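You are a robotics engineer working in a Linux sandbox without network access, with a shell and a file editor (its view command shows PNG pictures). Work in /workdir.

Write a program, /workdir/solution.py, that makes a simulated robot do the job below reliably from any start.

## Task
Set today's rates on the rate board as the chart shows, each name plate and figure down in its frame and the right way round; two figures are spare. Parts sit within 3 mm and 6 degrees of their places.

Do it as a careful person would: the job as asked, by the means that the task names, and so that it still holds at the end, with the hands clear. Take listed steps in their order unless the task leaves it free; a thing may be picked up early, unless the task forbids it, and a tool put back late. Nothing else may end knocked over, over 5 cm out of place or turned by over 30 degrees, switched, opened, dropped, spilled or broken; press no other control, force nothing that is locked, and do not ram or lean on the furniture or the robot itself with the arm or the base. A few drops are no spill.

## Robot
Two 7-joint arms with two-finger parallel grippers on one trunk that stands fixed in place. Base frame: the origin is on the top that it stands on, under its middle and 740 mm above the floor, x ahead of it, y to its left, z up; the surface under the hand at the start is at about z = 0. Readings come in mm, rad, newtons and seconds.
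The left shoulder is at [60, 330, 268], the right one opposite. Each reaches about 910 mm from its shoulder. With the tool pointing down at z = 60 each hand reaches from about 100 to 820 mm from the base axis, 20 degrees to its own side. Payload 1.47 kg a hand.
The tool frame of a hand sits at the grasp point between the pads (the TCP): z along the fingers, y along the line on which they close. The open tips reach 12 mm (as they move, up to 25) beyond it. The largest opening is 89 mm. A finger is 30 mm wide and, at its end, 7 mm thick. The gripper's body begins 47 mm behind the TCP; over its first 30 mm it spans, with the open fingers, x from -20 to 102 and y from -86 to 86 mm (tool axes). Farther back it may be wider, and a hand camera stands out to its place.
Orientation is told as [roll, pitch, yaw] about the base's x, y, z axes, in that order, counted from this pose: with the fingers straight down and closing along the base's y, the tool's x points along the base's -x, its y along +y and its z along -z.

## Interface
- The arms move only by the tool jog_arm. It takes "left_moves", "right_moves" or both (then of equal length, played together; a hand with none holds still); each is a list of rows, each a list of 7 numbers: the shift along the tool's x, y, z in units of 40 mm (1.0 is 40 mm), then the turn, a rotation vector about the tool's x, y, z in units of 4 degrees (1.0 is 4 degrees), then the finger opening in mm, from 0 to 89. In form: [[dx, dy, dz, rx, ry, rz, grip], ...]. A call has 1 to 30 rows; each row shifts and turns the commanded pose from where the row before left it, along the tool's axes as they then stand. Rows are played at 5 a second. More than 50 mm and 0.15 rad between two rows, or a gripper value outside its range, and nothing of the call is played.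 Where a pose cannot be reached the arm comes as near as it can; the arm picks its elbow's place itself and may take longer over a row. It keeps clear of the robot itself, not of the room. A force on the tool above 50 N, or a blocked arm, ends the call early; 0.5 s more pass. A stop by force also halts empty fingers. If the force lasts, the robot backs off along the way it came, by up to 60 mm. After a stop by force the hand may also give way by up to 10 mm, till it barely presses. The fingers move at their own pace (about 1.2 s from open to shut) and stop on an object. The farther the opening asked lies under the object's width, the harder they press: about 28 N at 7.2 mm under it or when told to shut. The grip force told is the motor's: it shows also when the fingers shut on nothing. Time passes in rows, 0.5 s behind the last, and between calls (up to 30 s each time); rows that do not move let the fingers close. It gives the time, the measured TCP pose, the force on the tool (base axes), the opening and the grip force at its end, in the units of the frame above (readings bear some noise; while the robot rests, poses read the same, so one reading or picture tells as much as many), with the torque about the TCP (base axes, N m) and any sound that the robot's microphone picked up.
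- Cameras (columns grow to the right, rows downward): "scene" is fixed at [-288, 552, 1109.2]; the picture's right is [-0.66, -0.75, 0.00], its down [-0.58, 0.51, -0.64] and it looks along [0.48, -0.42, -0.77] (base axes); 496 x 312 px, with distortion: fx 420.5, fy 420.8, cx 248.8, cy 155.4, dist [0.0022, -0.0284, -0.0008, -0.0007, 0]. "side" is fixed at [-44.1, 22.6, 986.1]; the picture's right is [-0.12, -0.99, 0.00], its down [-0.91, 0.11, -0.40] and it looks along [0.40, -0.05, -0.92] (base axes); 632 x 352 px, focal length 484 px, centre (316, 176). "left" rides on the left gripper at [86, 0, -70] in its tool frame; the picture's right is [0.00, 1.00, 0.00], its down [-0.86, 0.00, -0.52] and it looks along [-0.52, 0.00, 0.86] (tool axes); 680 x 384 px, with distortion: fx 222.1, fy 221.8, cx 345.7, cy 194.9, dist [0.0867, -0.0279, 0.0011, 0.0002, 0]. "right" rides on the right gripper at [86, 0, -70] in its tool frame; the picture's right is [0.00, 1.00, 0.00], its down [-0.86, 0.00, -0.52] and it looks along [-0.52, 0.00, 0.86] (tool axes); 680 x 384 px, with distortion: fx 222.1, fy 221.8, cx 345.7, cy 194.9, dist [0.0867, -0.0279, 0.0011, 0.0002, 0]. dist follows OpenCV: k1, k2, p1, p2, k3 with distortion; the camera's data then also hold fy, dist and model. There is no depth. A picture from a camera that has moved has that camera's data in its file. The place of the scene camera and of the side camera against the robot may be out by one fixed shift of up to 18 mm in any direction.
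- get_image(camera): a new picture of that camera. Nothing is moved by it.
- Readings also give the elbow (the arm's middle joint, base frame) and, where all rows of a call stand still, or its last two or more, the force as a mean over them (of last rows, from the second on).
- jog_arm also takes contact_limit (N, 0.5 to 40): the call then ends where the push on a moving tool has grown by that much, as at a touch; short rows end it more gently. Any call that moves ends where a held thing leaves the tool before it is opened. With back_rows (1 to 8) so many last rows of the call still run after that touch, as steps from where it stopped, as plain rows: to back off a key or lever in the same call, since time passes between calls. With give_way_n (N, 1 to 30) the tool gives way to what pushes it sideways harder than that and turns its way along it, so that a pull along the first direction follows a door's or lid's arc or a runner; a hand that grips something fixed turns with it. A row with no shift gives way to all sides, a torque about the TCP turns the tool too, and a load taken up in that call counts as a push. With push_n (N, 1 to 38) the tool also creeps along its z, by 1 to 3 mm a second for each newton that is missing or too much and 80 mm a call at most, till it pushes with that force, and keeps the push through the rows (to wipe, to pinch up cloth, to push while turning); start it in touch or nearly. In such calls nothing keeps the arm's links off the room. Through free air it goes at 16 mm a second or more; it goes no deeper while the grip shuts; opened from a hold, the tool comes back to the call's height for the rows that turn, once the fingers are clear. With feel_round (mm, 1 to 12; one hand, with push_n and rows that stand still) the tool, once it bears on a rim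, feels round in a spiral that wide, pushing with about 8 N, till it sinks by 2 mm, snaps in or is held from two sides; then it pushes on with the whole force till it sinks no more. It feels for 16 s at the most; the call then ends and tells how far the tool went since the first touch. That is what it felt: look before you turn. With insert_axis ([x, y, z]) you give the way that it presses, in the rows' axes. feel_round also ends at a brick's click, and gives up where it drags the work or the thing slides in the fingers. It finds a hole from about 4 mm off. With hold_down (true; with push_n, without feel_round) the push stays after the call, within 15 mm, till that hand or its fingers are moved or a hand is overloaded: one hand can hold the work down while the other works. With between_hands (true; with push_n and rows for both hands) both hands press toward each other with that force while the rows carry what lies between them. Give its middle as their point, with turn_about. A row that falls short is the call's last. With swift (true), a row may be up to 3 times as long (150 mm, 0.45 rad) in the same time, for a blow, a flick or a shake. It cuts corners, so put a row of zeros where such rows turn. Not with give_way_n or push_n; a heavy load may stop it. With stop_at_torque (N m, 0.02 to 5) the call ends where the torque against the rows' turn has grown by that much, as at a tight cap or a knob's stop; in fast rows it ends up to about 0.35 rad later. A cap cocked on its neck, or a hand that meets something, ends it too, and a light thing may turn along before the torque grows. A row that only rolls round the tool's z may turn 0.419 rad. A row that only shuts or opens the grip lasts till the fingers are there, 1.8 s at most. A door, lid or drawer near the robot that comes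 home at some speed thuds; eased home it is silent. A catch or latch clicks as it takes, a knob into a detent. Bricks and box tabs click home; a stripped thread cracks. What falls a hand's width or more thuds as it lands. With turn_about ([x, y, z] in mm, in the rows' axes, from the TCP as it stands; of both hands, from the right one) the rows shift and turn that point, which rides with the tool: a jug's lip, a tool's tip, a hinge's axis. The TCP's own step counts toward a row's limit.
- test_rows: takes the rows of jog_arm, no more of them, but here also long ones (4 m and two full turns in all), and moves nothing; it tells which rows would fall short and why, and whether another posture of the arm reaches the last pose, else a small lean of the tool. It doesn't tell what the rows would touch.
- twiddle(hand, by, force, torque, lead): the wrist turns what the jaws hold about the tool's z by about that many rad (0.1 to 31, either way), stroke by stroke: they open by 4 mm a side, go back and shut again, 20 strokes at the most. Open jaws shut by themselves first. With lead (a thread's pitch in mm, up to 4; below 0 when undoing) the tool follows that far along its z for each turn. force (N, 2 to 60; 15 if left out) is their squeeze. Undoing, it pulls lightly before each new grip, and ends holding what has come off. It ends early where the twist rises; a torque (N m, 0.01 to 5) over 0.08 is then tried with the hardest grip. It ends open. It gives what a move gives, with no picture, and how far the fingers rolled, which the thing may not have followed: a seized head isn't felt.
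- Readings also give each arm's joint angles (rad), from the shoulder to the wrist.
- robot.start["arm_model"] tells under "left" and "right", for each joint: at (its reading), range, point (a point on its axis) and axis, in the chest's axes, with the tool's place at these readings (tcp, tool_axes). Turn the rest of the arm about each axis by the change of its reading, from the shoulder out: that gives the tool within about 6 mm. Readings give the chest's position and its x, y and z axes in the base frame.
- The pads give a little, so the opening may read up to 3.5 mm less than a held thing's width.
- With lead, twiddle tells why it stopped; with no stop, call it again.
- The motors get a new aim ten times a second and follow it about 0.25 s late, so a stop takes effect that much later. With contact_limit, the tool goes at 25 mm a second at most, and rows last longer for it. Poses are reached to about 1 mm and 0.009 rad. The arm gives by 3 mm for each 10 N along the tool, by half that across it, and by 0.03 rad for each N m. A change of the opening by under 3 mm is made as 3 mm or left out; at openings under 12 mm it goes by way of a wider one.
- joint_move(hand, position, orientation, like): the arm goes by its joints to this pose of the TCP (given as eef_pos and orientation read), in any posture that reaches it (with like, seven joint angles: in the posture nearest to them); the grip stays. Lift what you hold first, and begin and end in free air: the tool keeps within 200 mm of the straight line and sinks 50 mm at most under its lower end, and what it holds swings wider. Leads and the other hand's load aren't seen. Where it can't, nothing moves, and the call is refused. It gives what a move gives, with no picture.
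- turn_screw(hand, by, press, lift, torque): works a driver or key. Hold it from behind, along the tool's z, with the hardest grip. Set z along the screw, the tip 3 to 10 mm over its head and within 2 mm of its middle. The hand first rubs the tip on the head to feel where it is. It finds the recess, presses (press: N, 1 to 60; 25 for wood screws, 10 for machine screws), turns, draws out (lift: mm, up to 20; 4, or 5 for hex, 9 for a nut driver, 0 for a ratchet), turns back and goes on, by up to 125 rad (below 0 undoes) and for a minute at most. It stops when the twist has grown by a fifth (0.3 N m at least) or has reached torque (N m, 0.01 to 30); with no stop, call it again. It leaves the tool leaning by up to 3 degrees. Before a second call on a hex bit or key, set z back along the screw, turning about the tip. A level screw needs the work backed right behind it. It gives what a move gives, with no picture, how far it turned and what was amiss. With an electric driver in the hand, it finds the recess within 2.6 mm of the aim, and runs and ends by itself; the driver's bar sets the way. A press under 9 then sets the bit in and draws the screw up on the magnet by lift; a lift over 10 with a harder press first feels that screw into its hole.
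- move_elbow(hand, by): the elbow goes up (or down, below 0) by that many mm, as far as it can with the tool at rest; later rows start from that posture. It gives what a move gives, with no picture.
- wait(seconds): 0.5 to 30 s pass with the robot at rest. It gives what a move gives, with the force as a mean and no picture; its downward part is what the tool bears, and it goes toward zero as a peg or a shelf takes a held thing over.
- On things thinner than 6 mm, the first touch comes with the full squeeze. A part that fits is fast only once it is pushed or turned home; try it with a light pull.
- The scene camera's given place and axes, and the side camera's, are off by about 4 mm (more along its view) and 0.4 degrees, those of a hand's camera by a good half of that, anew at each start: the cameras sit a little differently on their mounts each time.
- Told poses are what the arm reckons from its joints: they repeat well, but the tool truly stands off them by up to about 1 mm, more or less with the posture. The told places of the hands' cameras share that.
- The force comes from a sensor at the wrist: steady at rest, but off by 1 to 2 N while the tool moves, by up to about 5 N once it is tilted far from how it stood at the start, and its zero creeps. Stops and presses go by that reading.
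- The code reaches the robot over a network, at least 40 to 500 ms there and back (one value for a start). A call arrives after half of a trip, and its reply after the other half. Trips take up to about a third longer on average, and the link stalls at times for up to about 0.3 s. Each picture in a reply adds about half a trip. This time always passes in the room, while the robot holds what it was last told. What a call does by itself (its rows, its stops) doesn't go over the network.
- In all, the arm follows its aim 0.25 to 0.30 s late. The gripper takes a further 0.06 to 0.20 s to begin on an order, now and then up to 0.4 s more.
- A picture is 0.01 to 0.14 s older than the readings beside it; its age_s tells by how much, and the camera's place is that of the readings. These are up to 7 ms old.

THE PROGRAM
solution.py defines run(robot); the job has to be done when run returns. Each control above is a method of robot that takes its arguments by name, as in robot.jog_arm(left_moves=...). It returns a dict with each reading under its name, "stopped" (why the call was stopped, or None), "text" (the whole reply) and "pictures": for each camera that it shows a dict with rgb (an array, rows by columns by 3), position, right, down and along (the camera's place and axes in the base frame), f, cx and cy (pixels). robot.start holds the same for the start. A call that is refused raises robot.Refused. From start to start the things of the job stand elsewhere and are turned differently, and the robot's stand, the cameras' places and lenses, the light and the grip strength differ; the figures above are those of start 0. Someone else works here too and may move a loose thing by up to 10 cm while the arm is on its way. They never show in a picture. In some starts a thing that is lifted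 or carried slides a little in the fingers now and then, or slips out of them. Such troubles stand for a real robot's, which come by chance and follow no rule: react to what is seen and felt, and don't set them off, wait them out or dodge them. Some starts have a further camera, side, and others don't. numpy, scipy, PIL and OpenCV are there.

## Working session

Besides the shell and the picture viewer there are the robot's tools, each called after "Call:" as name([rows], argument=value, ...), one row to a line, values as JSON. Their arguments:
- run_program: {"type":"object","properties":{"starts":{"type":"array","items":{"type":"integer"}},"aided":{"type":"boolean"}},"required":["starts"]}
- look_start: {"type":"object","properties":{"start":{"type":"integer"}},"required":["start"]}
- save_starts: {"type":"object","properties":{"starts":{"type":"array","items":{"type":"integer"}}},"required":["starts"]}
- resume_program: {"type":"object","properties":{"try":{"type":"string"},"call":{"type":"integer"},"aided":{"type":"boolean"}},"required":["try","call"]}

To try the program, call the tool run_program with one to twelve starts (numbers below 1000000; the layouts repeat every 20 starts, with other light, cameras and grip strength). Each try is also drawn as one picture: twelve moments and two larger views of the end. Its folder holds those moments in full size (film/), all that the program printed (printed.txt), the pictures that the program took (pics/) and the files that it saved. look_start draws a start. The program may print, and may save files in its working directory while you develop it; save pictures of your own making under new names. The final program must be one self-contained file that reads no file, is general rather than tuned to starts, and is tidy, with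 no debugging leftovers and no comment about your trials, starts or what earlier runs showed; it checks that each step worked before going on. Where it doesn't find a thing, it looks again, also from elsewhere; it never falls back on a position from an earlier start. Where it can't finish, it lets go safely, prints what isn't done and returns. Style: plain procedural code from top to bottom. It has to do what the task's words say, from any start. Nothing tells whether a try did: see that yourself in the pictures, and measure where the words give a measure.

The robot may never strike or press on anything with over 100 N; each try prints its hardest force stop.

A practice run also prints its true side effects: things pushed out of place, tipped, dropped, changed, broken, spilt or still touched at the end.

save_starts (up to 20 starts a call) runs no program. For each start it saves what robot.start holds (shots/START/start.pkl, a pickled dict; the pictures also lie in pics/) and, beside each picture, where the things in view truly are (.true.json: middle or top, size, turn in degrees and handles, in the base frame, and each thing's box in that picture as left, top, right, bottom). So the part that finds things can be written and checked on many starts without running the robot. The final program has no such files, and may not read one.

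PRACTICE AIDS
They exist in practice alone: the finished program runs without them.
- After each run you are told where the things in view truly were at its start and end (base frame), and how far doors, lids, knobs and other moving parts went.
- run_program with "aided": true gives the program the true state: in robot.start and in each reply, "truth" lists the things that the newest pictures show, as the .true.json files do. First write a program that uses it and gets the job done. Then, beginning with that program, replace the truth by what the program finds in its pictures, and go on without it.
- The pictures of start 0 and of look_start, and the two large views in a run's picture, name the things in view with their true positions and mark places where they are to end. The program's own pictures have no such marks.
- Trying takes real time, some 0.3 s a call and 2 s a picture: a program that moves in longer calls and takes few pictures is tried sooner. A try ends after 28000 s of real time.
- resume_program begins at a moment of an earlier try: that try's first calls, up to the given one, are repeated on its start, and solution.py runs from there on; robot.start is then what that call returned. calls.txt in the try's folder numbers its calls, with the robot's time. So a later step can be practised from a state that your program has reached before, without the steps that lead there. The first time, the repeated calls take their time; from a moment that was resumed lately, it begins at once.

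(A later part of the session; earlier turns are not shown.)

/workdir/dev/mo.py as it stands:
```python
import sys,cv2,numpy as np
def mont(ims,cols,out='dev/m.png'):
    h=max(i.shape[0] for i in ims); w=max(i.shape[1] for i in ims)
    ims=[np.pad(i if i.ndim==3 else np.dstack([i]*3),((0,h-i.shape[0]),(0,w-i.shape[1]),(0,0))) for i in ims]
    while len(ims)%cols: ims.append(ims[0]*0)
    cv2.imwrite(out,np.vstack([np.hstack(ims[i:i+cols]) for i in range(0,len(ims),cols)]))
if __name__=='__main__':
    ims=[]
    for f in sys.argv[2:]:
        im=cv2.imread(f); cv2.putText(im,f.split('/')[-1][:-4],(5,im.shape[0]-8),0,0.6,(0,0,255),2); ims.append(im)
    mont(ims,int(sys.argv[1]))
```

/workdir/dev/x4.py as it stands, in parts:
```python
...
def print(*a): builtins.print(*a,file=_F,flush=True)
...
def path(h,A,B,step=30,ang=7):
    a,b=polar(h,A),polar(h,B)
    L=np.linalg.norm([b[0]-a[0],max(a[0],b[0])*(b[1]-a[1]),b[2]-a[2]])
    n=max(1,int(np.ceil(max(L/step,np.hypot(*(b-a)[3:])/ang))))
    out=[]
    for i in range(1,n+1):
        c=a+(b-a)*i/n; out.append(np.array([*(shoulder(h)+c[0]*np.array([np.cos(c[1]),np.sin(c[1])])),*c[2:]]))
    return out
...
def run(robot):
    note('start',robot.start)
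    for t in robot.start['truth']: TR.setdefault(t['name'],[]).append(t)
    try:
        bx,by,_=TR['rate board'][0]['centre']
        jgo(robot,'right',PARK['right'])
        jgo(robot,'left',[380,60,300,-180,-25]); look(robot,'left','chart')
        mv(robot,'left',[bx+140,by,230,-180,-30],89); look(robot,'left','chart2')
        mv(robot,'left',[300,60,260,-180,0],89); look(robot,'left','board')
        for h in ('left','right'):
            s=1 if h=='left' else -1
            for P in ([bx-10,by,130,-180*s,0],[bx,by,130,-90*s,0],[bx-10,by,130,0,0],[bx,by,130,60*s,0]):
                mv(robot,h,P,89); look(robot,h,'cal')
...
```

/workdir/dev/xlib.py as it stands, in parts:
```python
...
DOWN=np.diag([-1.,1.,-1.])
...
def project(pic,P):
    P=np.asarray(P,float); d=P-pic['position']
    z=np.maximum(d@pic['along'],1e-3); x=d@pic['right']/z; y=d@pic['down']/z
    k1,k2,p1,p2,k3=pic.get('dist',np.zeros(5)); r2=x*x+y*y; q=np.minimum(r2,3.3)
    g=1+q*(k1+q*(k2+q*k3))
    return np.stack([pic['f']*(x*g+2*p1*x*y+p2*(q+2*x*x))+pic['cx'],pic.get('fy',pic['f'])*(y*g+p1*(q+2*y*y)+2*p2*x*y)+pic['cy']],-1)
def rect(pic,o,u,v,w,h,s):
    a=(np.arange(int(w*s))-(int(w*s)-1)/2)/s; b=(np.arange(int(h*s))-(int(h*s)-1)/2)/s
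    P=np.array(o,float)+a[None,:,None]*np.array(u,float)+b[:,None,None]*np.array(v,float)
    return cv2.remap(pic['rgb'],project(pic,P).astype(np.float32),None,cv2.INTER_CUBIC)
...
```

```bash
cd /workdir; grep -A7 "## .* plate" runs/006_start10/out.txt | grep -v "^\[" | cut -c1-160 | awk 'NR%8>=4||NR%8==1'; python3 - <<'E'
import pickle,sys
sys.path.insert(0,'dev')
from mo import mont
L=pickle.load(open('runs/006_start10/log.pkl','rb'))
print([r['text'] for t,r,k in L if t=='jog' and r['stopped'] and 'left the' in r['stopped']][0][:420])
print({k for t,r,_ in L for k in r})
I={k['name']:r['pictures'][k['cam']]['rgb'][:,:,::-1] for t,r,k in L if t=='img'}
mont([I[n] for n in ['lift:roasted gram plate','hover:gathiya plate','pre:figure one tile','hover:figure four tile','done:figure five tile','final']],2)
E
```

```text
## roasted gram plate left -90 1 {'name': 'roasted gram plate', 'centre': [301.0, 353.0, 13.0], 'size': [120.0, 34.0, 18.0], 'yaw': -87.0, 'tilt': 0, 'foot_top_
left [301.0, 353.0, 37.0, -87.0, 0.0] err [-0.1, -0.1, -0.6] [0.1, -0.2, 0.1] [0.2, -0.4, -0.3, 3.0, -0.3, 0.4, -1.4] 48.2 0.0 0.3 68.6 
left [301.0, 353.0, 37.0, -87.0, 0.0] err [-0.1, -0.1, -0.5] [0.1, -0.2, 0.1] [0.2, -0.4, -0.3, 3.0, -0.3, 0.4, -1.4] 33.8 27.6 0.4 70.5 
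left [301.0, 353.0, 80.0, -87.0, 0.0] err [0.1, 0.4, -0.8] [0.1, -0.2, 0.1] [0.2, -0.6, -0.3, 3.0, -0.3, 0.7, -1.4] 33.8 27.2 -0.2 71.7 
left [405.0, 147.5, 80.0, -90.0, 0.0] err [-5.1, 36.4, -0.8] [0.4, 0.1, 0.5] [0.5, -0.1, -0.1, 2.6, -0.0, 0.6, -1.1] 24.5 0.0 0.2 74.2 stopped in row 10 (left h
## ratlami sev plate left -90 1 {'name': 'ratlami sev plate', 'centre': [243.0, 359.0, 13.0], 'size': [120.0, 34.0, 18.0], 'yaw': -91.0, 'tilt': 0, 'foot_top_z'
left [243.0, 359.0, 37.0, -91.0, 0.0] err [-0.1, 0.2, -0.1] [-0.1, 0.0, -0.0] [0.5, -1.1, -1.2, 3.1, -1.2, 1.1, -1.0] 47.9 0.1 0.3 86.4 
left [243.0, 359.0, 37.0, -91.0, 0.0] err [-0.1, 0.2, -0.1] [-0.1, 0.0, -0.0] [0.5, -1.1, -1.2, 3.1, -1.2, 1.1, -1.0] 33.8 22.9 0.5 87.8 
left [243.0, 359.0, 80.0, -91.0, 0.0] err [-0.5, -0.4, 0.1] [-0.1, 0.0, -0.0] [0.5, -1.3, -1.0, 3.1, -1.0, 1.3, -1.1] 33.8 23.1 0.1 88.9 
left [347.0, 147.5, 80.0, -90.0, 0.0] err [-30.2, 128.8, -0.2] [0.3, 0.4, -0.3] [1.2, -0.8, -1.1, 2.9, -0.9, 1.0, -0.7] 24.8 0.0 0.3 90.7 stopped in row 7 (left
## aloo sev plate left -90 1 {'name': 'aloo sev plate', 'centre': [417.0, 356.0, 13.0], 'size': [120.0, 34.0, 18.0], 'yaw': -88.0, 'tilt': 0, 'foot_top_z': [4.0
left [417.0, 356.0, 37.0, -88.0, 0.0] err [0.0, 0.0, -0.6] [-0.1, 0.1, 0.0] [0.1, 0.0, -0.2, 2.7, 0.0, 0.4, -1.6] 48.2 0.0 0.5 103.2 
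left [417.0, 356.0, 37.0, -88.0, 0.0] err [-0.1, 0.1, -0.7] [-0.1, 0.1, 0.0] [0.1, 0.0, -0.2, 2.7, 0.0, 0.4, -1.6] 33.8 23.9 0.5 104.6 
left [417.0, 356.0, 80.0, -88.0, 0.0] err [-0.7, 0.1, -0.7] [-0.1, 0.2, 0.0] [0.1, -0.1, -0.2, 2.6, -0.0, 0.6, -1.6] 33.8 23.7 -0.4 105.8 
left [289.0, 147.5, 80.0, -90.0, 0.0] err [8.8, 6.7, -1.1] [0.1, -0.1, 0.1] [0.5, -0.3, 0.2, 2.8, 0.1, 0.6, -1.0] 24.5 0.1 0.0 108.4 stopped in row 11 (left han
## gathiya plate left -90 1 {'name': 'gathiya plate', 'centre': [359.0, 359.0, 13.0], 'size': [120.0, 34.0, 18.0], 'yaw': -90.0, 'tilt': 0, 'foot_top_z': [4.0, 
left [359.0, 359.0, 37.0, -90.0, 0.0] err [0.0, 0.1, -0.4] [-0.1, 0.1, 0.2] [0.2, -0.1, -0.3, 2.8, -0.1, 0.4, -1.6] 47.5 0.0 0.5 120.4 
left [359.0, 359.0, 37.0, -90.0, 0.0] err [-0.2, 0.2, -0.5] [-0.1, 0.1, 0.2] [0.2, -0.1, -0.3, 2.8, -0.1, 0.4, -1.6] 33.8 22.9 0.4 121.7 
left [359.0, 359.0, 80.0, -90.0, 0.0] err [-0.2, 0.0, -0.7] [-0.1, 0.2, 0.2] [0.2, -0.3, -0.3, 2.8, -0.1, 0.6, -1.6] 33.8 23.1 -0.4 122.9 
left [231.0, 147.5, 80.0, -90.0, 0.0] err [-0.5, 0.9, -0.6] [-0.1, 0.2, 0.2] [0.6, -0.5, 0.2, 3.0, 0.2, 0.7, -0.9] 33.8 23.3 -0.4 126.0 
clock: 74.2
left_eef_pos: [399.9, 183.9, 79.2]
left_orientation: [0.002, -0.007, 1.58]
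left_contact_force: [-0.2, 0.4, 0.2]
left_torque: [-0.05, -0.04, 0.01]
left_finger_gap: 24.5
left_grip_force: 0.0
left_joint angles: [0.494, -0.056, -0.087, 2.59, -0.017, 0.611, -1.14]
left_elbow: [94.0, 316.9, 563.9]
right_eef_pos: [380.0, -399.7, 329.7]
right_orientation: [0.0, 0.002, -3.138]
right_contact_force: [0.3, 0.3, -0.4]
{'left_finger_gap', 'truth', 'left_grip_force', 'arm_model', 'right_mean force', 'pictures', 'right_eef_pos', 'stopped in row 10 (left hand)', 'right_joint angles', 'left_orientation', 'text', 'left_torque', 'right_orientation', 'taken', "right joints allow a turn about the tool's z of", 'right_torque', 'left_eef_pos', 'left_joint angles', 'clock', 'chest axes', "left joints allow a turn about the tool's z of", 'stopped', 'left_contact_force', 'right_grip_force', 'right_finger_gap', 'left_elbow', 'left_mean force', 'right_elbow', 'stopped in row 7 (left hand)', 'right_contact_force', 'chest position', 'stopped in row 11 (left hand)', 'stopped in row 7 (right hand)'}
```

View /workdir/dev/m.png

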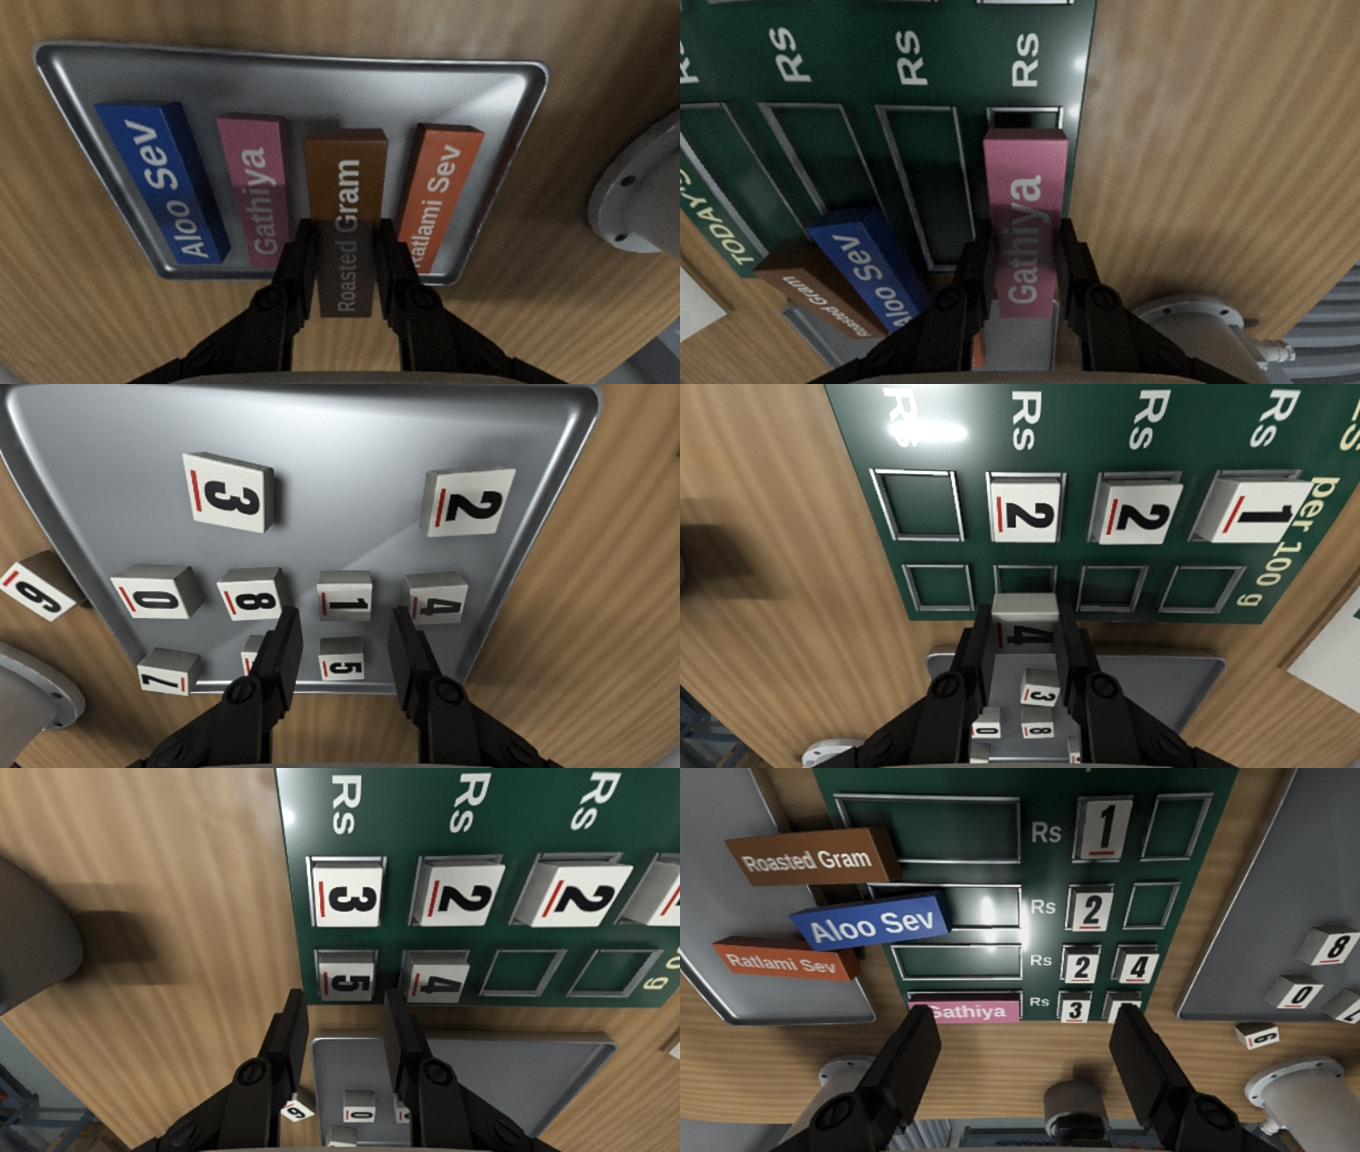

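```bash
cd /workdir; cat > dev/data.py <<'E'
import sys,glob; sys.path.insert(0,'dev')
from xlib import *; from mo import mont
np.set_printoptions(precision=2,suppress=True,linewidth=170)
RUNS=['runs/004_start0']+sorted(glob.glob('runs/006*'))
def load(d):
    out=[]
    for tag,r,k in pickle.load(open(d+'/log.pkl','rb')):
        if tag=='img' and k['cam'] in('left','right'):
            h=k['cam']; p=dict(r['pictures'][h]); st=k['state']
            p.update(hand=h,name=k['name'],truth=r['truth'],tp=np.array(st[h+'_eef_pos']),tR=Rot.from_euler('xyz',st[h+'_orientation']).as_matrix()@DOWN,gap=st[h+'_finger_gap'])
            out.append(p)
    return out
E
cat > dev/t3.py <<'E'
from data import *
from scipy.optimize import least_squares
from scipy import ndimage as ndi
def corr(p,m):
    C=np.array([p['right'],p['down'],p['along']]).T; q=dict(p); q['position']=p['position']+C@m[:3]
    C=C@Rot.from_rotvec(m[3:6],degrees=True).as_matrix(); q['right'],q['down'],q['along']=C.T; return q
def model(g):
    P=[];N=[]
    for i in range(4):
        for v,w in ((g[0],120),(-56,30),(g[1],30)):
            u=72-58*i
            for s in(-1,1):
                for t in np.arange(-w/2+5,w/2,10): P.append([u+s*(17+g[2]),v+t]);N.append([1,0])
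                for t in (-11,0,11): P.append([u+t,v+s*(w/2+g[2])]);N.append([0,1])
    return np.array(P),np.array(N,float)
def world(P,N,b):
    R=Rot.from_euler('z',b[2],degrees=True).as_matrix()[:,:2]
    return P@R.T+[b[0],b[1],22],N@R.T
def edges(p,b,g,rng):
    W,N=world(*model(g),b); s=np.sign(((W-p['position'])*N).sum(1)); N=N*s[:,None]; W=W+N*g[3]
    T=np.cross(N,[0,0,1]); o=np.arange(-rng-1,rng+1.01,0.2); t=np.linspace(-4,4,7)
    px=project(p,W[:,None,None]+o[None,:,None,None]*N[:,None,None]+t[None,None,:,None]*T[:,None,None])
    I=ndi.map_coordinates(p['rgb'].mean(2),[px[...,1],px[...,0]],order=1,cval=np.nan).mean(2)
    G=-ndi.gaussian_filter1d(I,2,axis=1,order=1)[:,5:-5]; o=o[5:-5]
    ok=np.isfinite(G).all(1); G=np.nan_to_num(G); k=G.argmax(1); ok&=(k>0)&(k<len(o)-1)&(G.max(1)>1.0)
    X=W+o[k][:,None]*N; ok&=project(p,X)[:,1]<230
    C=np.array([p['right'],p['down'],p['along']])
    return ok,s,(X-p['position'])@C.T
CAL={}
for d in RUNS:
    D=load(d); B=[t for p in D for t in p['truth'] if t['name']=='rate board'][0]; b0=np.array([*B['centre'][:2],B['yaw']+90])
    for h in('left','right'):
        V=[p for p in D if p['name']=='cal' and p['hand']==h]
        x=np.r_[np.zeros(6),b0,67.5,-110,3,1]
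        for rng in (6,3,2,1.5):
            E=[edges(corr(p,x),x[6:9],x[9:],rng) for p in V]
            def res(x,split=False):
                W,N=world(*model(x[9:]),x[6:9]); out=[]
                for p,(ok,s,ray) in zip(V,E):
                    q=corr(p,x); r=ray@np.array([q['right'],q['down'],q['along']]); X=q['position']+r*((22-q['position'][2])/r[:,2])[:,None]
                    e=(((X-W)*N).sum(1)-s*x[12])[ok]; out.append(e if not split else [np.median(e[np.abs(N[ok,j])>.7]) for j in(0,1)])
                return np.concatenate(out)
            x=least_squares(res,x,loss='cauchy',f_scale=rng/5).x
        r=res(x); print(d[9:],h[0],x[:6],x[6:9]-b0,x[9:],len(r),np.median(np.abs(r)).round(2),np.abs(res(x,True)).max().round(2))
        CAL[d,h]=x
    if d==RUNS[0]:
        for p in D[:6]: print(p['tR'].T@(p['position']-p['tp']),Rot.from_matrix(p['tR'].T@np.array([p['right'],p['down'],p['along']]).T).as_euler('zyx',degrees=True))
pickle.dump(CAL,open('dev/cal.pkl','wb'))
E
python3 dev/t3.py
```

```text
start0 l [-1.94 -0.69 -2.18  0.03  0.24 -0.4 ] [-0.73  0.1   0.6 ] [  67.98 -109.93    2.91    1.03] 594 0.1 0.12
start0 r [-0.32  0.04  1.79 -0.17  0.08 -0.18] [-0.32 -0.83  0.16] [  68.07 -109.96    2.92    0.97] 570 0.1 0.12
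[ 85.9    0.16 -71.13] [ 89.85 -31.1   -0.19]
[ 86.04   0.44 -70.92] [ 89.78 -31.25  -0.17]
[ 85.95   0.47 -70.83] [ 89.88 -31.06  -0.04]
[ 86.36   0.67 -70.47] [ 89.95 -31.19   0.12]
[ 84.95   0.36 -70.83] [ 89.96 -31.05  -0.01]
[ 84.65  -0.05 -70.62] [ 90.07 -31.14   0.05]
start1 l [-0.65 -1.77  4.72  0.01  0.81 -1.27] [ 0.22 -0.69  1.62] [  67.89 -109.83    2.86    1.07] 549 0.11 0.28
start1 r [-0.72  1.02 -0.41 -0.26 -0.09  0.65] [-0.6   1.91 -0.69] [  68.08 -109.86    2.91    1.03] 572 0.1 0.11
start10 l [ 0.02  0.38 -0.63  0.23  0.11  0.06] [ 0.82 -0.6   0.03] [  68.05 -109.93    2.9     0.99] 587 0.1 0.12
start10 r [ 0.34 -0.39 -0.39 -0.03  0.04  0.03] [-0.23  0.62  0.01] [  68.12 -109.97    2.92    0.95] 576 0.15 0.36
start13 l [-0.01  2.21 -3.94  0.08  0.3  -0.33] [-0.01 -0.45  0.45] [  67.95 -109.89    2.91    1.04] 587 0.11 0.13
start13 r [ 0.44  1.64 -1.37  0.27  0.25 -0.24] [0.56 0.9  0.2 ] [  68.04 -109.89    2.88    1.22] 566 0.11 0.11
start16 l [ 0.06 -1.79  1.72 -0.26 -0.34  0.29] [-0.04  0.86 -0.94] [  67.96 -109.91    2.9     0.99] 584 0.1 0.1
start16 r [-0.68  2.7   2.23  0.19  0.99 -1.33] [-1.39 -0.39  1.22] [  68.1  -110.02    2.92    0.95] 582 0.1 0.11
start4 l [-0.94  0.03  2.45  0.33  0.5  -0.63] [1.19 0.2  0.95] [  68.01 -110.      2.92    0.86] 563 0.1 0.11
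start4 r [0.37 1.98 3.2  0.24 0.14 0.29] [-1.7   1.11 -0.1 ] [  67.99 -109.88    2.88    1.17] 573 0.1 0.12
start7 l [-3.18 -2.73  2.86  0.21  0.68 -1.3 ] [ 0.69 -1.2   1.27] [  68.14 -110.03    2.9     1.11] 563 0.1 0.13
start7 r [ 1.55  1.4   1.31  0.17  0.48 -0.74] [1.19 1.29 0.79] [  68.04 -109.88    2.9     1.13] 568 0.1 0.1
```

```bash
cd /workdir; cat > dev/t4.py <<'E'
from data import *
for d in RUNS[:3]:
    D=load(d); st=pickle.load(open(d+'/log.pkl','rb'))[0][1]
    for h in('left','right'):
        p=st['pictures'][h]; R=Rot.from_euler('xyz',st[h+'_orientation']).as_matrix()@DOWN
        print(d,h,'start',R.T@(p['position']-st[h+'_eef_pos']))
        for n in('park','cal','pre','lift','hover','done'):
            A=np.array([p['tR'].T@(p['position']-p['tp']) for p in D if p['hand']==h and p['name'].startswith(n)])
            if len(A): print('   ',n,A.mean(0),A.std(0))
E
python3 dev/t4.py
```

```text
runs/004_start0 left start [ 86.    0.4 -70.8]
    cal [ 85.39   0.15 -70.74] [0.66 0.4  0.21]
    pre [ 85.19   0.75 -70.86] [0.18 0.09 0.24]
    lift [ 85.27   0.26 -70.73] [0.34 0.06 0.23]
    hover [ 84.92   0.61 -70.78] [0.11 0.1  0.26]
    done [ 85.3    0.35 -70.79] [0.22 0.2  0.26]
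runs/004_start0 right start [ 85.8  -0.9 -70.2]
    cal [ 85.69  -0.15 -70.41] [0.7  0.71 0.41]
    pre [ 84.69   0.1  -70.28] [0.23 0.32 0.08]
    lift [ 84.82   0.2  -70.06] [0.2  0.22 0.24]
    hover [ 84.9    0.13 -70.05] [0.16 0.33 0.25]
    done [ 85.02   0.23 -69.95] [0.14 0.12 0.17]
runs/006_start1 left start [ 85.16  -0.5  -70.67]
    park [ 86.02   0.65 -70.88] [0.12 0.21 0.19]
    cal [ 85.89  -0.11 -70.62] [0.39 0.59 0.15]
    pre [ 86.09  -0.47 -70.84] [0.06 0.25 0.3 ]
    lift [ 86.34  -0.54 -70.58] [0.22 0.29 0.57]
    hover [ 86.06  -0.6  -70.82] [0.12 0.17 0.21]
    done [ 86.34  -0.58 -70.69] [0.05 0.15 0.17]
runs/006_start1 right start [ 85.76   1.05 -69.77]
    park [ 85.76  -1.09 -70.09] [0.25 0.26 0.17]
    cal [ 85.76  -0.04 -69.94] [0.52 1.   0.14]
    pre [ 86.21   0.15 -70.16] [0.46 0.37 0.23]
    lift [ 86.28   0.3  -69.99] [0.45 0.25 0.21]
    hover [ 86.38   0.22 -70.13] [0.2  0.26 0.17]
    done [ 86.55   0.07 -70.13] [0.22 0.21 0.26]
runs/006_start10 left start [ 85.2  -0.3 -70.8]
    park [ 86.14   0.63 -70.68] [0.1  0.11 0.24]
    cal [ 85.67   0.06 -70.61] [0.37 0.53 0.1 ]
    pre [ 86.12  -0.6  -70.8 ] [0.08 0.2  0.1 ]
    lift [ 86.2   -0.54 -70.84] [0.04 0.13 0.11]
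    hover [ 86.24  -0.36 -70.96] [0.38 0.32 0.21]
    done [ 85.98  -0.5  -70.78] [0.09 0.22 0.17]
runs/006_start10 right start [ 85.9   0.8 -70. ]
    park [ 85.58  -0.7  -69.99] [0.15 0.19 0.21]
    cal [ 85.57  -0.06 -69.99] [0.48 0.45 0.12]
    pre [ 86.37  -0.15 -70.04] [0.12 0.24 0.18]
    lift [ 86.31   0.07 -70.2 ] [0.08 0.15 0.18]
    hover [ 86.38  -0.09 -70.05] [0.17 0.05 0.2 ]
    done [ 86.34  -0.1  -70.04] [0.11 0.22 0.18]
```

```bash
cd /workdir; sed -i 's/return np.concatenate(out)$/return np.concatenate(out+([] if split else [(x[8:9]-b0[2])*1.0]))/' dev/t3.py; python3 dev/t3.py | head -2; cat >> dev/data.py <<'E'
def corr(p,m):
    C=np.array([p['right'],p['down'],p['along']]).T; q=dict(p); q['position']=p['position']+C@m[:3]
    C=C@Rot.from_rotvec(m[3:6],degrees=True).as_matrix(); q['right'],q['down'],q['along']=C.T; return q
def loadc(d):
    CAL=pickle.load(open('dev/cal.pkl','rb'))
    return [corr(p,CAL[d,p['hand']]) for p in load(d)]
E
cat > dev/t5.py <<'E'
from data import *
CAL=pickle.load(open('dev/cal.pkl','rb'))
S=4; P={}
def ink(im,dark):
    g=im.astype(np.float32)@np.float32([.2,.6,.2]); k=cv2.getStructuringElement(cv2.MORPH_ELLIPSE,(33,33))
    b=cv2.morphologyEx(cv2.GaussianBlur(g,(0,0),1.5),cv2.MORPH_CLOSE if dark else cv2.MORPH_OPEN,k); return (b-g)/(b+g+10)*(1 if dark else -1)
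for d in RUNS:
    for p in loadc(d):
        x=CAL[d,p['hand']]; a=np.radians(x[8])
        things=[t for t in p['truth'] if t['name'].endswith(('tile','plate')) and t['tilt']==0 and t['centre'][2] in(9,13,25)]
        things+=[dict(name='rs',centre=[x[6]+u*np.cos(a)+16*np.sin(a),x[7]+u*np.sin(a)-16*np.cos(a),7],yaw=x[8]-90,size=[30,22]) for u in (72,14,-44,-102) if p['name']=='cal' or p['name'].startswith(('hover','done')) and 'plate' in p['name']]
        for t in things:
            c=np.array(t['centre'])+[0,0,9]; v=p['position']-c; a=np.radians(t['yaw']); w,h=t['size'][:2]
            u=np.array([np.cos(a),np.sin(a),0]); dn=np.array([np.sin(a),-np.cos(a),0])
            px=project(p,[c+i*u*(w/2+2)+j*dn*(h/2+2) for i in(-1,1) for j in(-1,1)])
            if np.linalg.norm(v)>190 or v[2]/np.linalg.norm(v)<0.8 or px.min()<0 or px[:,0].max()>679 or px[:,1].max()>218: continue
            P.setdefault(t['name'],[]).append(rect(p,c,u,dn,w+10,h+10,S))
OUT={}; ims=[]
for n,L in sorted(P.items()):
    dark='tile' in n; F=[ink(i,dark) for i in L]; H,W=F[0].shape; m=np.zeros((H,W),np.uint8); m[26:-26,26:-26]=1
    ref=np.mean(F,0)
    for it in range(3):
        Ws=[]
        for f in F:
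            try: cc,M=cv2.findTransformECC(ref,f,np.eye(2,3,dtype=np.float32),cv2.MOTION_EUCLIDEAN,(3,50,1e-5),m,3)
            except cv2.error: cc,M=0,np.eye(2,3,dtype=np.float32)
            Ws.append((cc,M))
        good=[i for i,(cc,M) in enumerate(Ws) if cc>=np.percentile([c for c,_ in Ws],25)]
        wp=lambda im,M:cv2.warpAffine(im,M,(W,H),flags=cv2.INTER_CUBIC|cv2.WARP_INVERSE_MAP,borderMode=cv2.BORDER_REPLICATE)
        ref=np.mean([wp(F[i],Ws[i][1]) for i in good],0)
    A=np.array([wp(L[i],Ws[i][1]) for i in good]).astype(np.float32); avg=A.mean(0)
    gx=np.abs(np.gradient(A[:,30:-30].mean(1),axis=1)).sum(2).mean(0); gy=np.abs(np.gradient(A[:,:,30:-30].mean(2),axis=1)).sum(2).mean(0)
    def pk(g):
        k=14+g[14:26].argmax(); return (k+0.5*(g[k-1]-g[k+1])/(g[k-1]-2*g[k]+g[k+1])+0.5)/S-5
    e=np.array([pk(gx),pk(gx[::-1]),pk(gy),pk(gy[::-1])])
    print(n,len(L),np.median([c for c,_ in Ws]).round(3),e)
    if n!='rs': avg=wp(avg,np.float32([[1,0,(e[0]-e[1])/2*S],[0,1,(e[2]-e[3])/2*S]]))
    OUT[n]=avg
pickle.dump(OUT,open('dev/faces.pkl','wb'))
u8=lambda a:np.clip(a,0,255).astype(np.uint8)[:,:,::-1]
rows=[np.hstack([u8(v) for n,v in OUT.items() if 'tile' in n])]; pl=[u8(v) for n,v in OUT.items() if 'plate' in n]
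rows+=[np.hstack(pl[:2]),np.hstack(pl[2:]),u8(OUT['rs'])]
mont(rows,1)
# chart plane by photo-consistency
from scipy.optimize import minimize
ch=[]
for d in RUNS[:6]:
    D=loadc(d); x=CAL[d,'left']; V=[p for p in D if p['name'] in('chart','chart2','board')]
    def pl(q,p,w=230,h=190,s=1,up=120):
        a=np.radians(q[1]); U=np.array([np.cos(a),0,np.sin(a)]); return rect(p,np.array([x[6]+q[0],x[7],0])+U*up,[0,-1,0],-U,w,h,s)
    def f(q):
        I=[pl(q,p).mean(2).ravel() for p in V]; C=np.corrcoef(I); return -C[0,1]-C[0,2]-C[1,2]
    r=minimize(f,[195,57],method='Nelder-Mead',options=dict(initial_simplex=[[195,57],[200,57],[195,60]])); print(d,r.x,r.fun)
    ch.append(pl(r.x,V[1],440,340,3,160))
pickle.dump(ch,open('dev/ch.pkl','wb')); cv2.imwrite('dev/m2.png',ch[0][:,:,::-1])
E
python3 dev/t5.py
```

```text
start0 l [-1.53 -0.7  -2.18  0.03  0.1  -0.19] [-0.73  0.08  0.34] [  67.96 -109.94    2.91    1.03] 595 0.1 0.12
start0 r [-0.14  0.02  1.79 -0.17  0.02 -0.09] [-0.32 -0.84  0.05] [  68.07 -109.96    2.92    0.97] 571 0.1 0.11
figure eight tile 47 0.994 [ 0.03  0.9  -0.03  0.4 ]
figure five tile 27 0.994 [-0.72  1.19 -0.06  0.51]
figure four tile 24 0.995 [-0.42  1.13 -0.08  0.42]
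figure one tile 16 0.996 [-0.12  0.35 -0.04  0.31]
figure seven tile 10 0.996 [0.15 0.03 0.17 0.18]
figure six tile 6 0.951 [ 0.07 -0.02  0.42 -0.16]
figure three tile 43 0.997 [-0.33  0.72  0.31  0.11]
figure two tile 82 0.996 [-0.33  0.66  0.27  0.18]
figure zero tile 23 0.995 [0.21 0.31 0.13 0.23]
rs 151 0.992 [-1.24 -1.13  1.11 -1.79]Traceback (most recent call last):
  File "/workdir/dev/t5.py", line 42, in <module>
    rows+=[np.hstack(pl[:2]),np.hstack(pl[2:]),u8(OUT['rs'])]
           ~~~~~~~~~^^^^^^^^
    return _nx.concatenate(arrs, 1, dtype=dtype, casting=casting)
           ~~~~~~~~~~~~~~~^^^^^^^^^^^^^^^^^^^^^^^^^^^^^^^^^^^^^^^
ValueError: need at least one array to concatenate
```

View /workdir/dev/m.png

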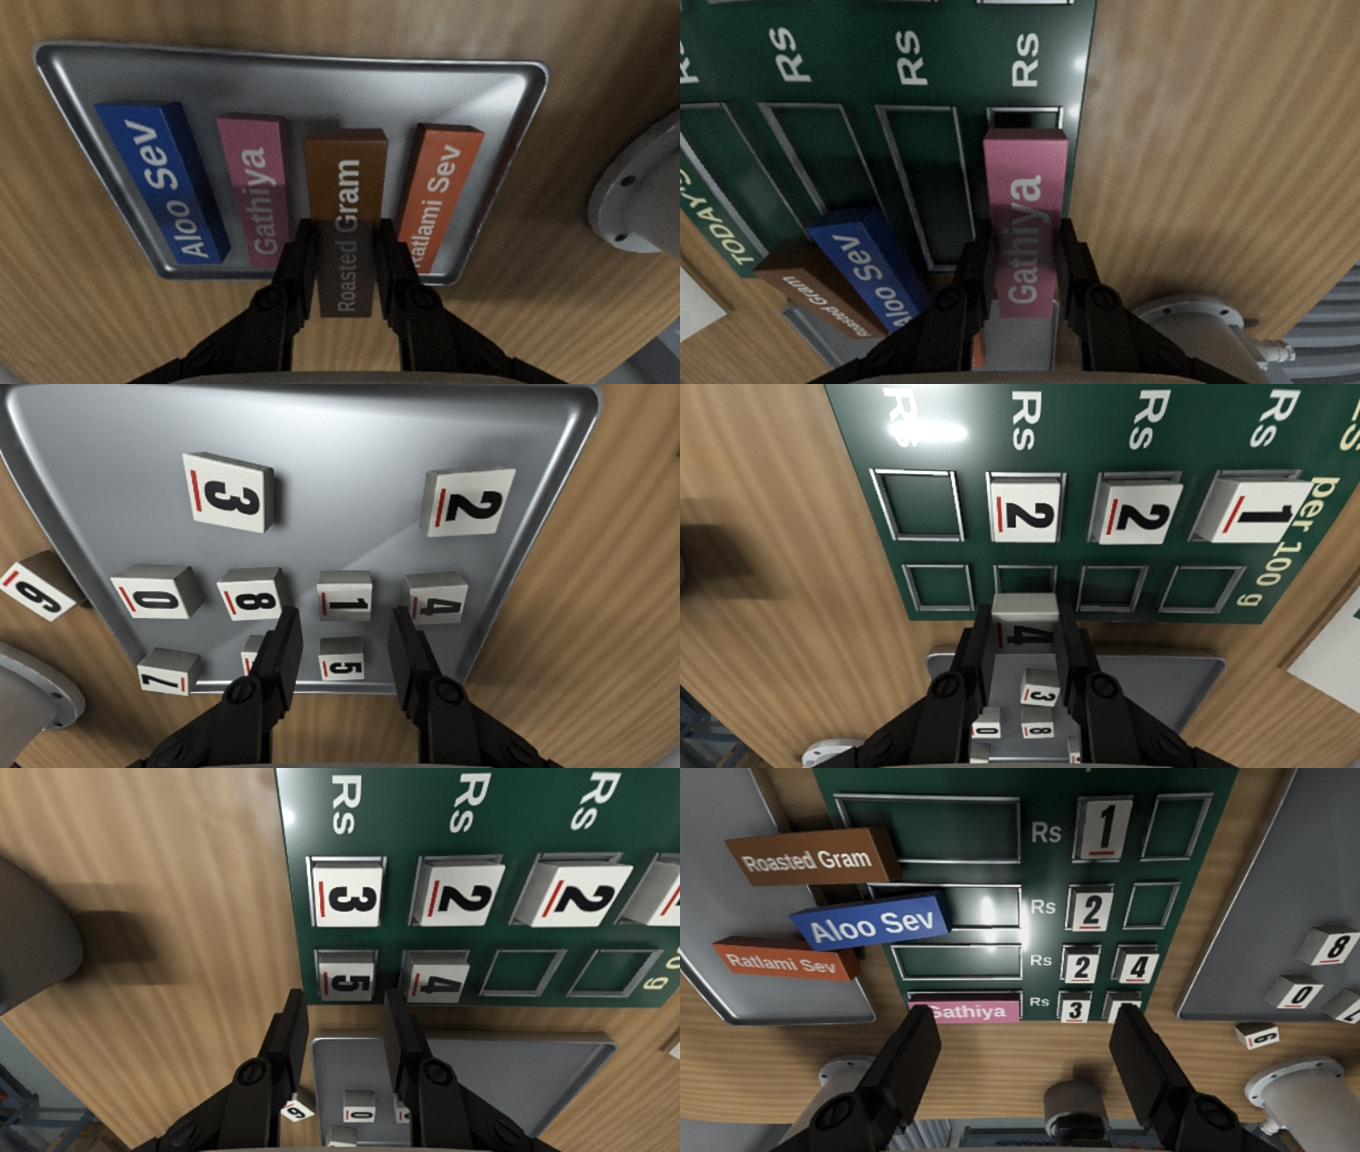

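View /workdir/dev/m2.png

```text
The path /workdir/dev/m2.png does not exist. Please provide a valid path.
```

```bash
cd /workdir; sed -i 's/np.linalg.norm(v)>190/np.linalg.norm(v)>(215 if w<60 else 290)/' dev/t5.py; python3 dev/t5.py | grep -v figure
```

```text
aloo sev plate 27 0.983 [0.25 0.42 0.26 0.  ]
gathiya plate 26 0.977 [ 0.26  0.52 -0.11 -0.38]
ratlami sev plate 28 0.948 [ 0.2   1.05  0.78 -0.68]
roasted gram plate 26 0.959 [ 0.16 -0.27 -1.2  -0.59]
rs 252 0.98 [-0.47 -1.77 -0.69 -3.3 ]
runs/004_start0 [182.61  53.01] -2.701585787430931
runs/006_start1 [172.17  55.61] -2.076129213824196
runs/006_start10 [181.95  52.54] -2.7052936885531746
runs/006_start13 [183.62  55.64] -2.3679321659695276
runs/006_start16 [184.04  54.03] -2.6607326093952057
runs/006_start4 [190.91  59.32] -2.0623323214245324
```

View /workdir/dev/m.png

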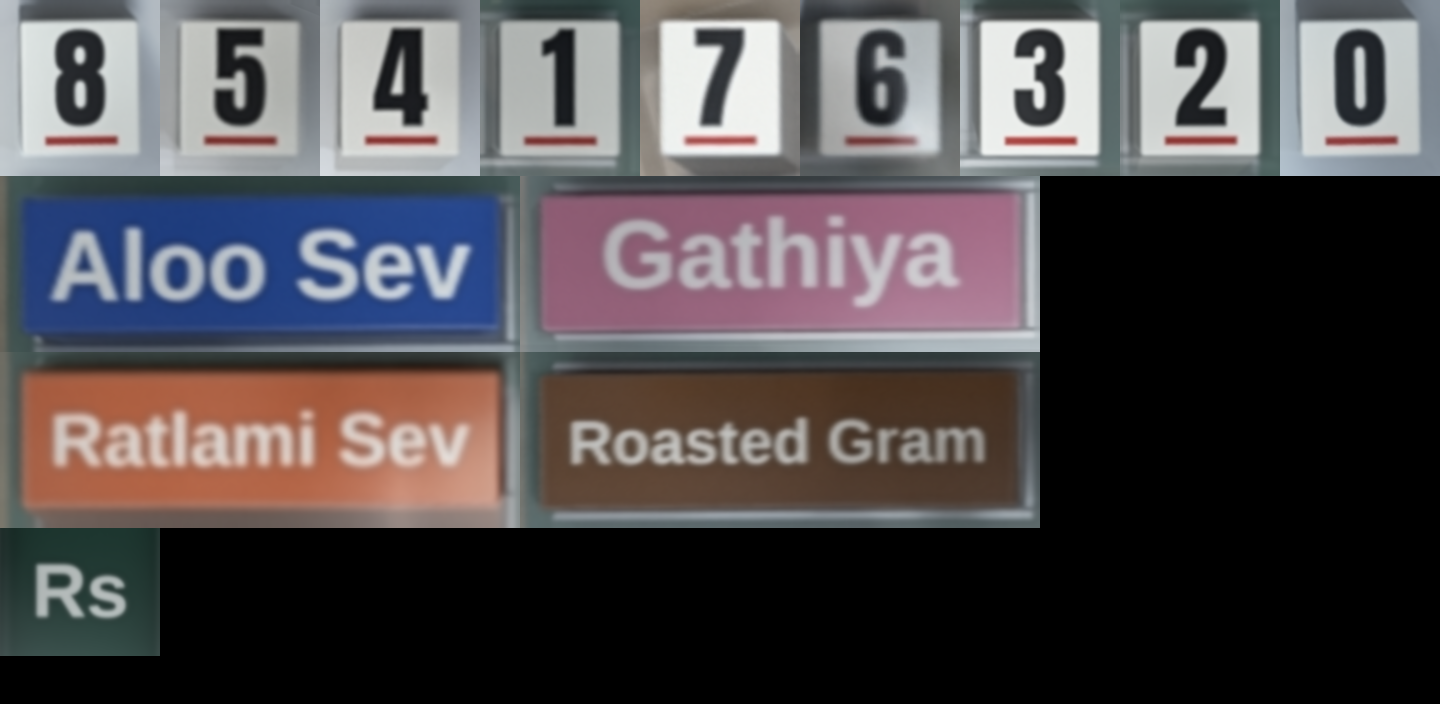

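View /workdir/dev/m2.png

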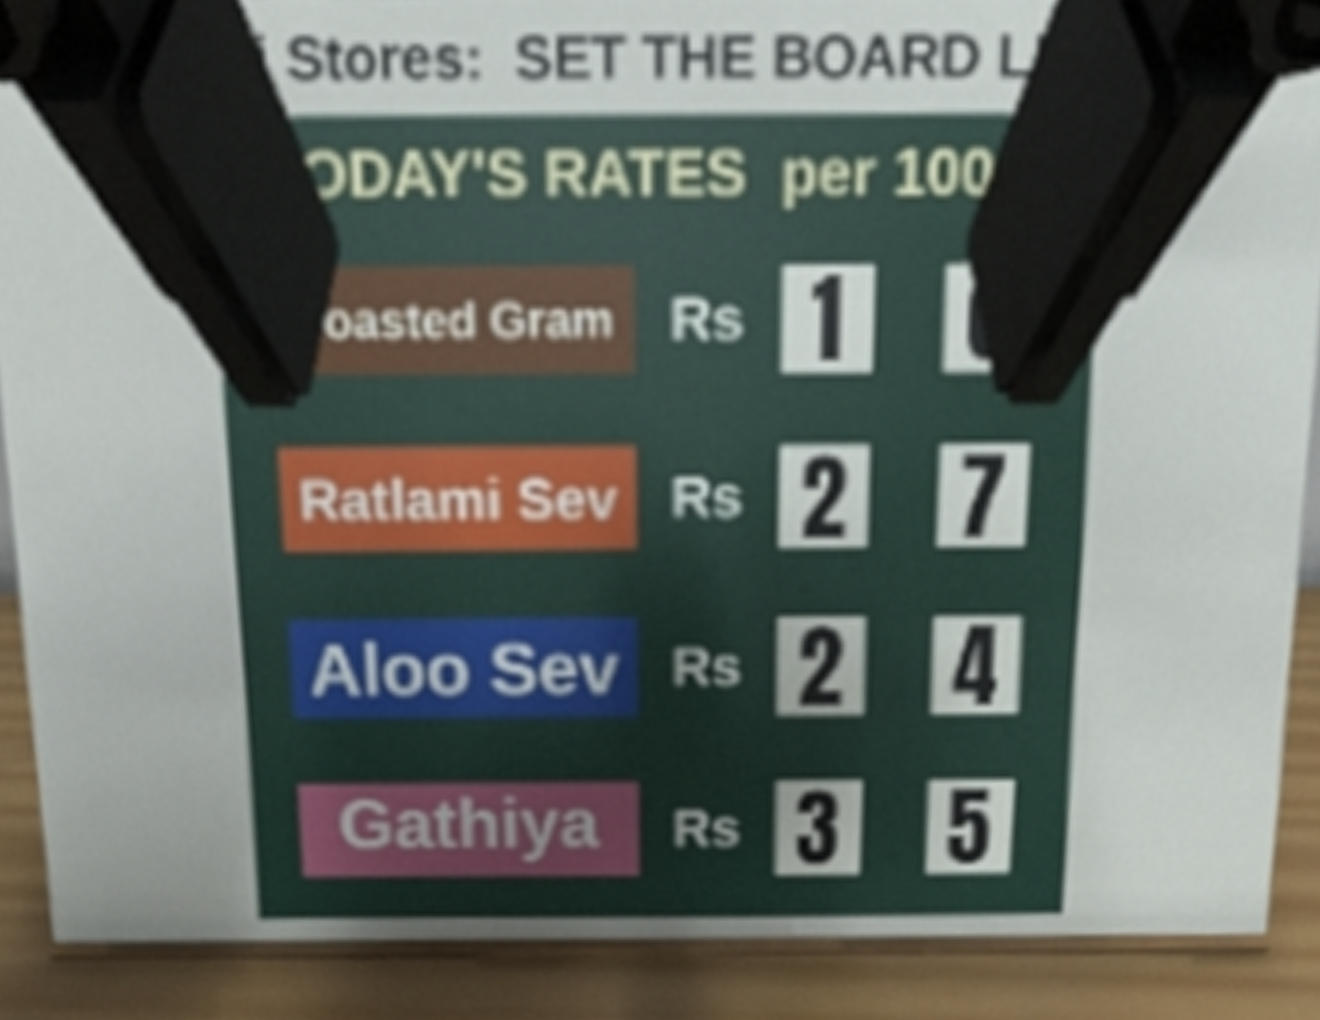

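```bash
cd /workdir; cat > dev/t6.py <<'E'
from data import *
from scipy.optimize import least_squares
CAL=pickle.load(open('dev/cal.pkl','rb')); F=pickle.load(open('dev/faces.pkl','rb'))
def layout(s):
    x,y=np.meshgrid((np.arange(330*s)+.5)/s-165,135-(np.arange(270*s)+.5)/s); L=(np.abs(x)>145).astype(np.float32); M=y<100
    for i in range(4):
        for c in (56,110): L[(np.abs(x-c)<15)&(np.abs(y-72+58*i)<17)]=1
    M&=~((x>-134)&(x<34)); M&=y>-130
    return cv2.GaussianBlur(L,(0,0),1.2*s),M
def ink(im,dark=False):
    g=im.astype(np.float32)@np.float32([.2,.6,.2]); k=cv2.getStructuringElement(cv2.MORPH_ELLIPSE,(33,33))
    b=cv2.morphologyEx(cv2.GaussianBlur(g,(0,0),1.5),cv2.MORPH_CLOSE if dark else cv2.MORPH_OPEN,k); return (b-g)/(b+g+10)*(1 if dark else -1)
for d in RUNS[:6]:
    D=loadc(d); x=CAL[d,'left']; V=[p for p in D if p['name'] in('chart','chart2','board')]
    def pl(q,p,w=330,h=270,s=1,o=(0,0)):
        a=np.radians(q[1]); Z=Rot.from_euler('z',q[5],degrees=True).as_matrix(); U=Z@np.array([np.cos(a),0,np.sin(a)]); X=Z@np.array([0,-1.,0])
        return rect(p,np.array([x[6]+q[0],x[7]+q[4],0])+U*q[2]+q[3]*(o[0]*X+o[1]*U),X*q[3],-U*q[3],w,h,s)
    L,M=layout(1); q=np.array([195,62,130,.95,0,0.])
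    for sg in (5,2,.5):
        Ms=[M&(cv2.erode(pl(q,p).max(2),np.ones((15,15)))>(28 if i else 0)) for i,p in enumerate(V)]
        def f(q):
            o=[]
            for p,m in zip(V,Ms):
                I=cv2.GaussianBlur(pl(q,p)[:,:,0].astype(np.float32),(0,0),sg)[m]; T=cv2.GaussianBlur(L,(0,0),sg)[m]; o.append(((I-I.mean())/I.std()-(T-T.mean())/T.std())[::3])
            return np.concatenate(o)
        st=np.array([.5,.2,.5,.003,.5,.2])
        q=least_squares(f,q,jac=lambda q:np.array([(f(q+e)-f(q-e))/2/e.max() for e in np.diag(st)]).T,x_scale=st,max_nfev=15,loss='soft_l1',f_scale=.5).x
    print(d,np.round(q,3).tolist())
    out=[]
    for i,n in enumerate(['roasted gram','ratlami sev','aloo sev','gathiya']):
        c=ink(pl(q,V[0],130,44,4,(-68,72-58*i))); m=np.zeros(c.shape,np.uint8); m[30:-30,30:-30]=1
        cc,A=cv2.findTransformECC(ink(F[n+' plate']),c,np.eye(2,3,dtype=np.float32),cv2.MOTION_AFFINE,(3,50,1e-5),m,5)
        out.append('%.2f sx %.3f sy %.3f %s'%(cc,A[0,0],A[1,1],(A@[259.5,87.5,1]-[259.5,87.5])/4))
    print('   ',' | '.join(out))
E
python3 dev/t6.py
```

```text
runs/004_start0 [197.248, 59.488, 141.329, 0.96, 0.1, 0.215]
    0.86 sx 1.024 sy 1.024 [-0.02  0.27] | 0.92 sx 1.030 sy 1.008 [-0.13  1.15] | 0.90 sx 1.020 sy 1.023 [0.16 0.67] | 0.88 sx 1.036 sy 1.025 [0.26 0.71]
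runs/006_start1 [177.563, 59.253, 150.757, 0.913, -1.029, 2.019]
    0.81 sx 1.026 sy 0.959 [-0.77 -0.68] | 0.82 sx 1.032 sy 0.915 [-0.71  0.13] | 0.87 sx 1.022 sy 1.022 [-0.3   0.08] | 0.83 sx 1.035 sy 1.029 [-0.02  0.32]
runs/006_start10 [198.335, 59.787, 140.37, 0.961, -0.256, 0.233]
    0.85 sx 1.025 sy 0.922 [ 0.29 -0.66] | 0.89 sx 1.029 sy 0.972 [-0.01 -0.09] | 0.91 sx 1.020 sy 1.041 [-0.09 -0.29] | 0.89 sx 1.036 sy 1.022 [-0.14 -0.13]
runs/006_start13 [192.384, 59.737, 143.622, 0.945, -0.361, 0.248]
    0.87 sx 1.029 sy 0.950 [ 0.11 -0.87] | 0.88 sx 1.034 sy 0.972 [-0.11  0.03] | 0.90 sx 1.024 sy 1.044 [ 0.02 -0.08] | 0.90 sx 1.041 sy 1.023 [0.1  0.15]
runs/006_start16 [197.114, 59.711, 138.691, 0.97, 1.825, -0.122]
    0.89 sx 1.023 sy 0.942 [ 0.46 -0.28] | 0.91 sx 1.028 sy 0.985 [0.11 0.19] | 0.92 sx 1.020 sy 1.022 [-0.02 -0.08] | 0.90 sx 1.035 sy 1.026 [-0.12  0.06]
runs/006_start4 [192.493, 59.469, 144.13, 0.947, -1.409, 1.039]
    0.94 sx 1.026 sy 1.076 [-0.27 -0.3 ] | 0.96 sx 1.030 sy 1.029 [-0.32  0.63] | 0.97 sx 1.021 sy 1.029 [0.04 0.35] | 0.95 sx 1.034 sy 1.027 [0.28 0.48]
```

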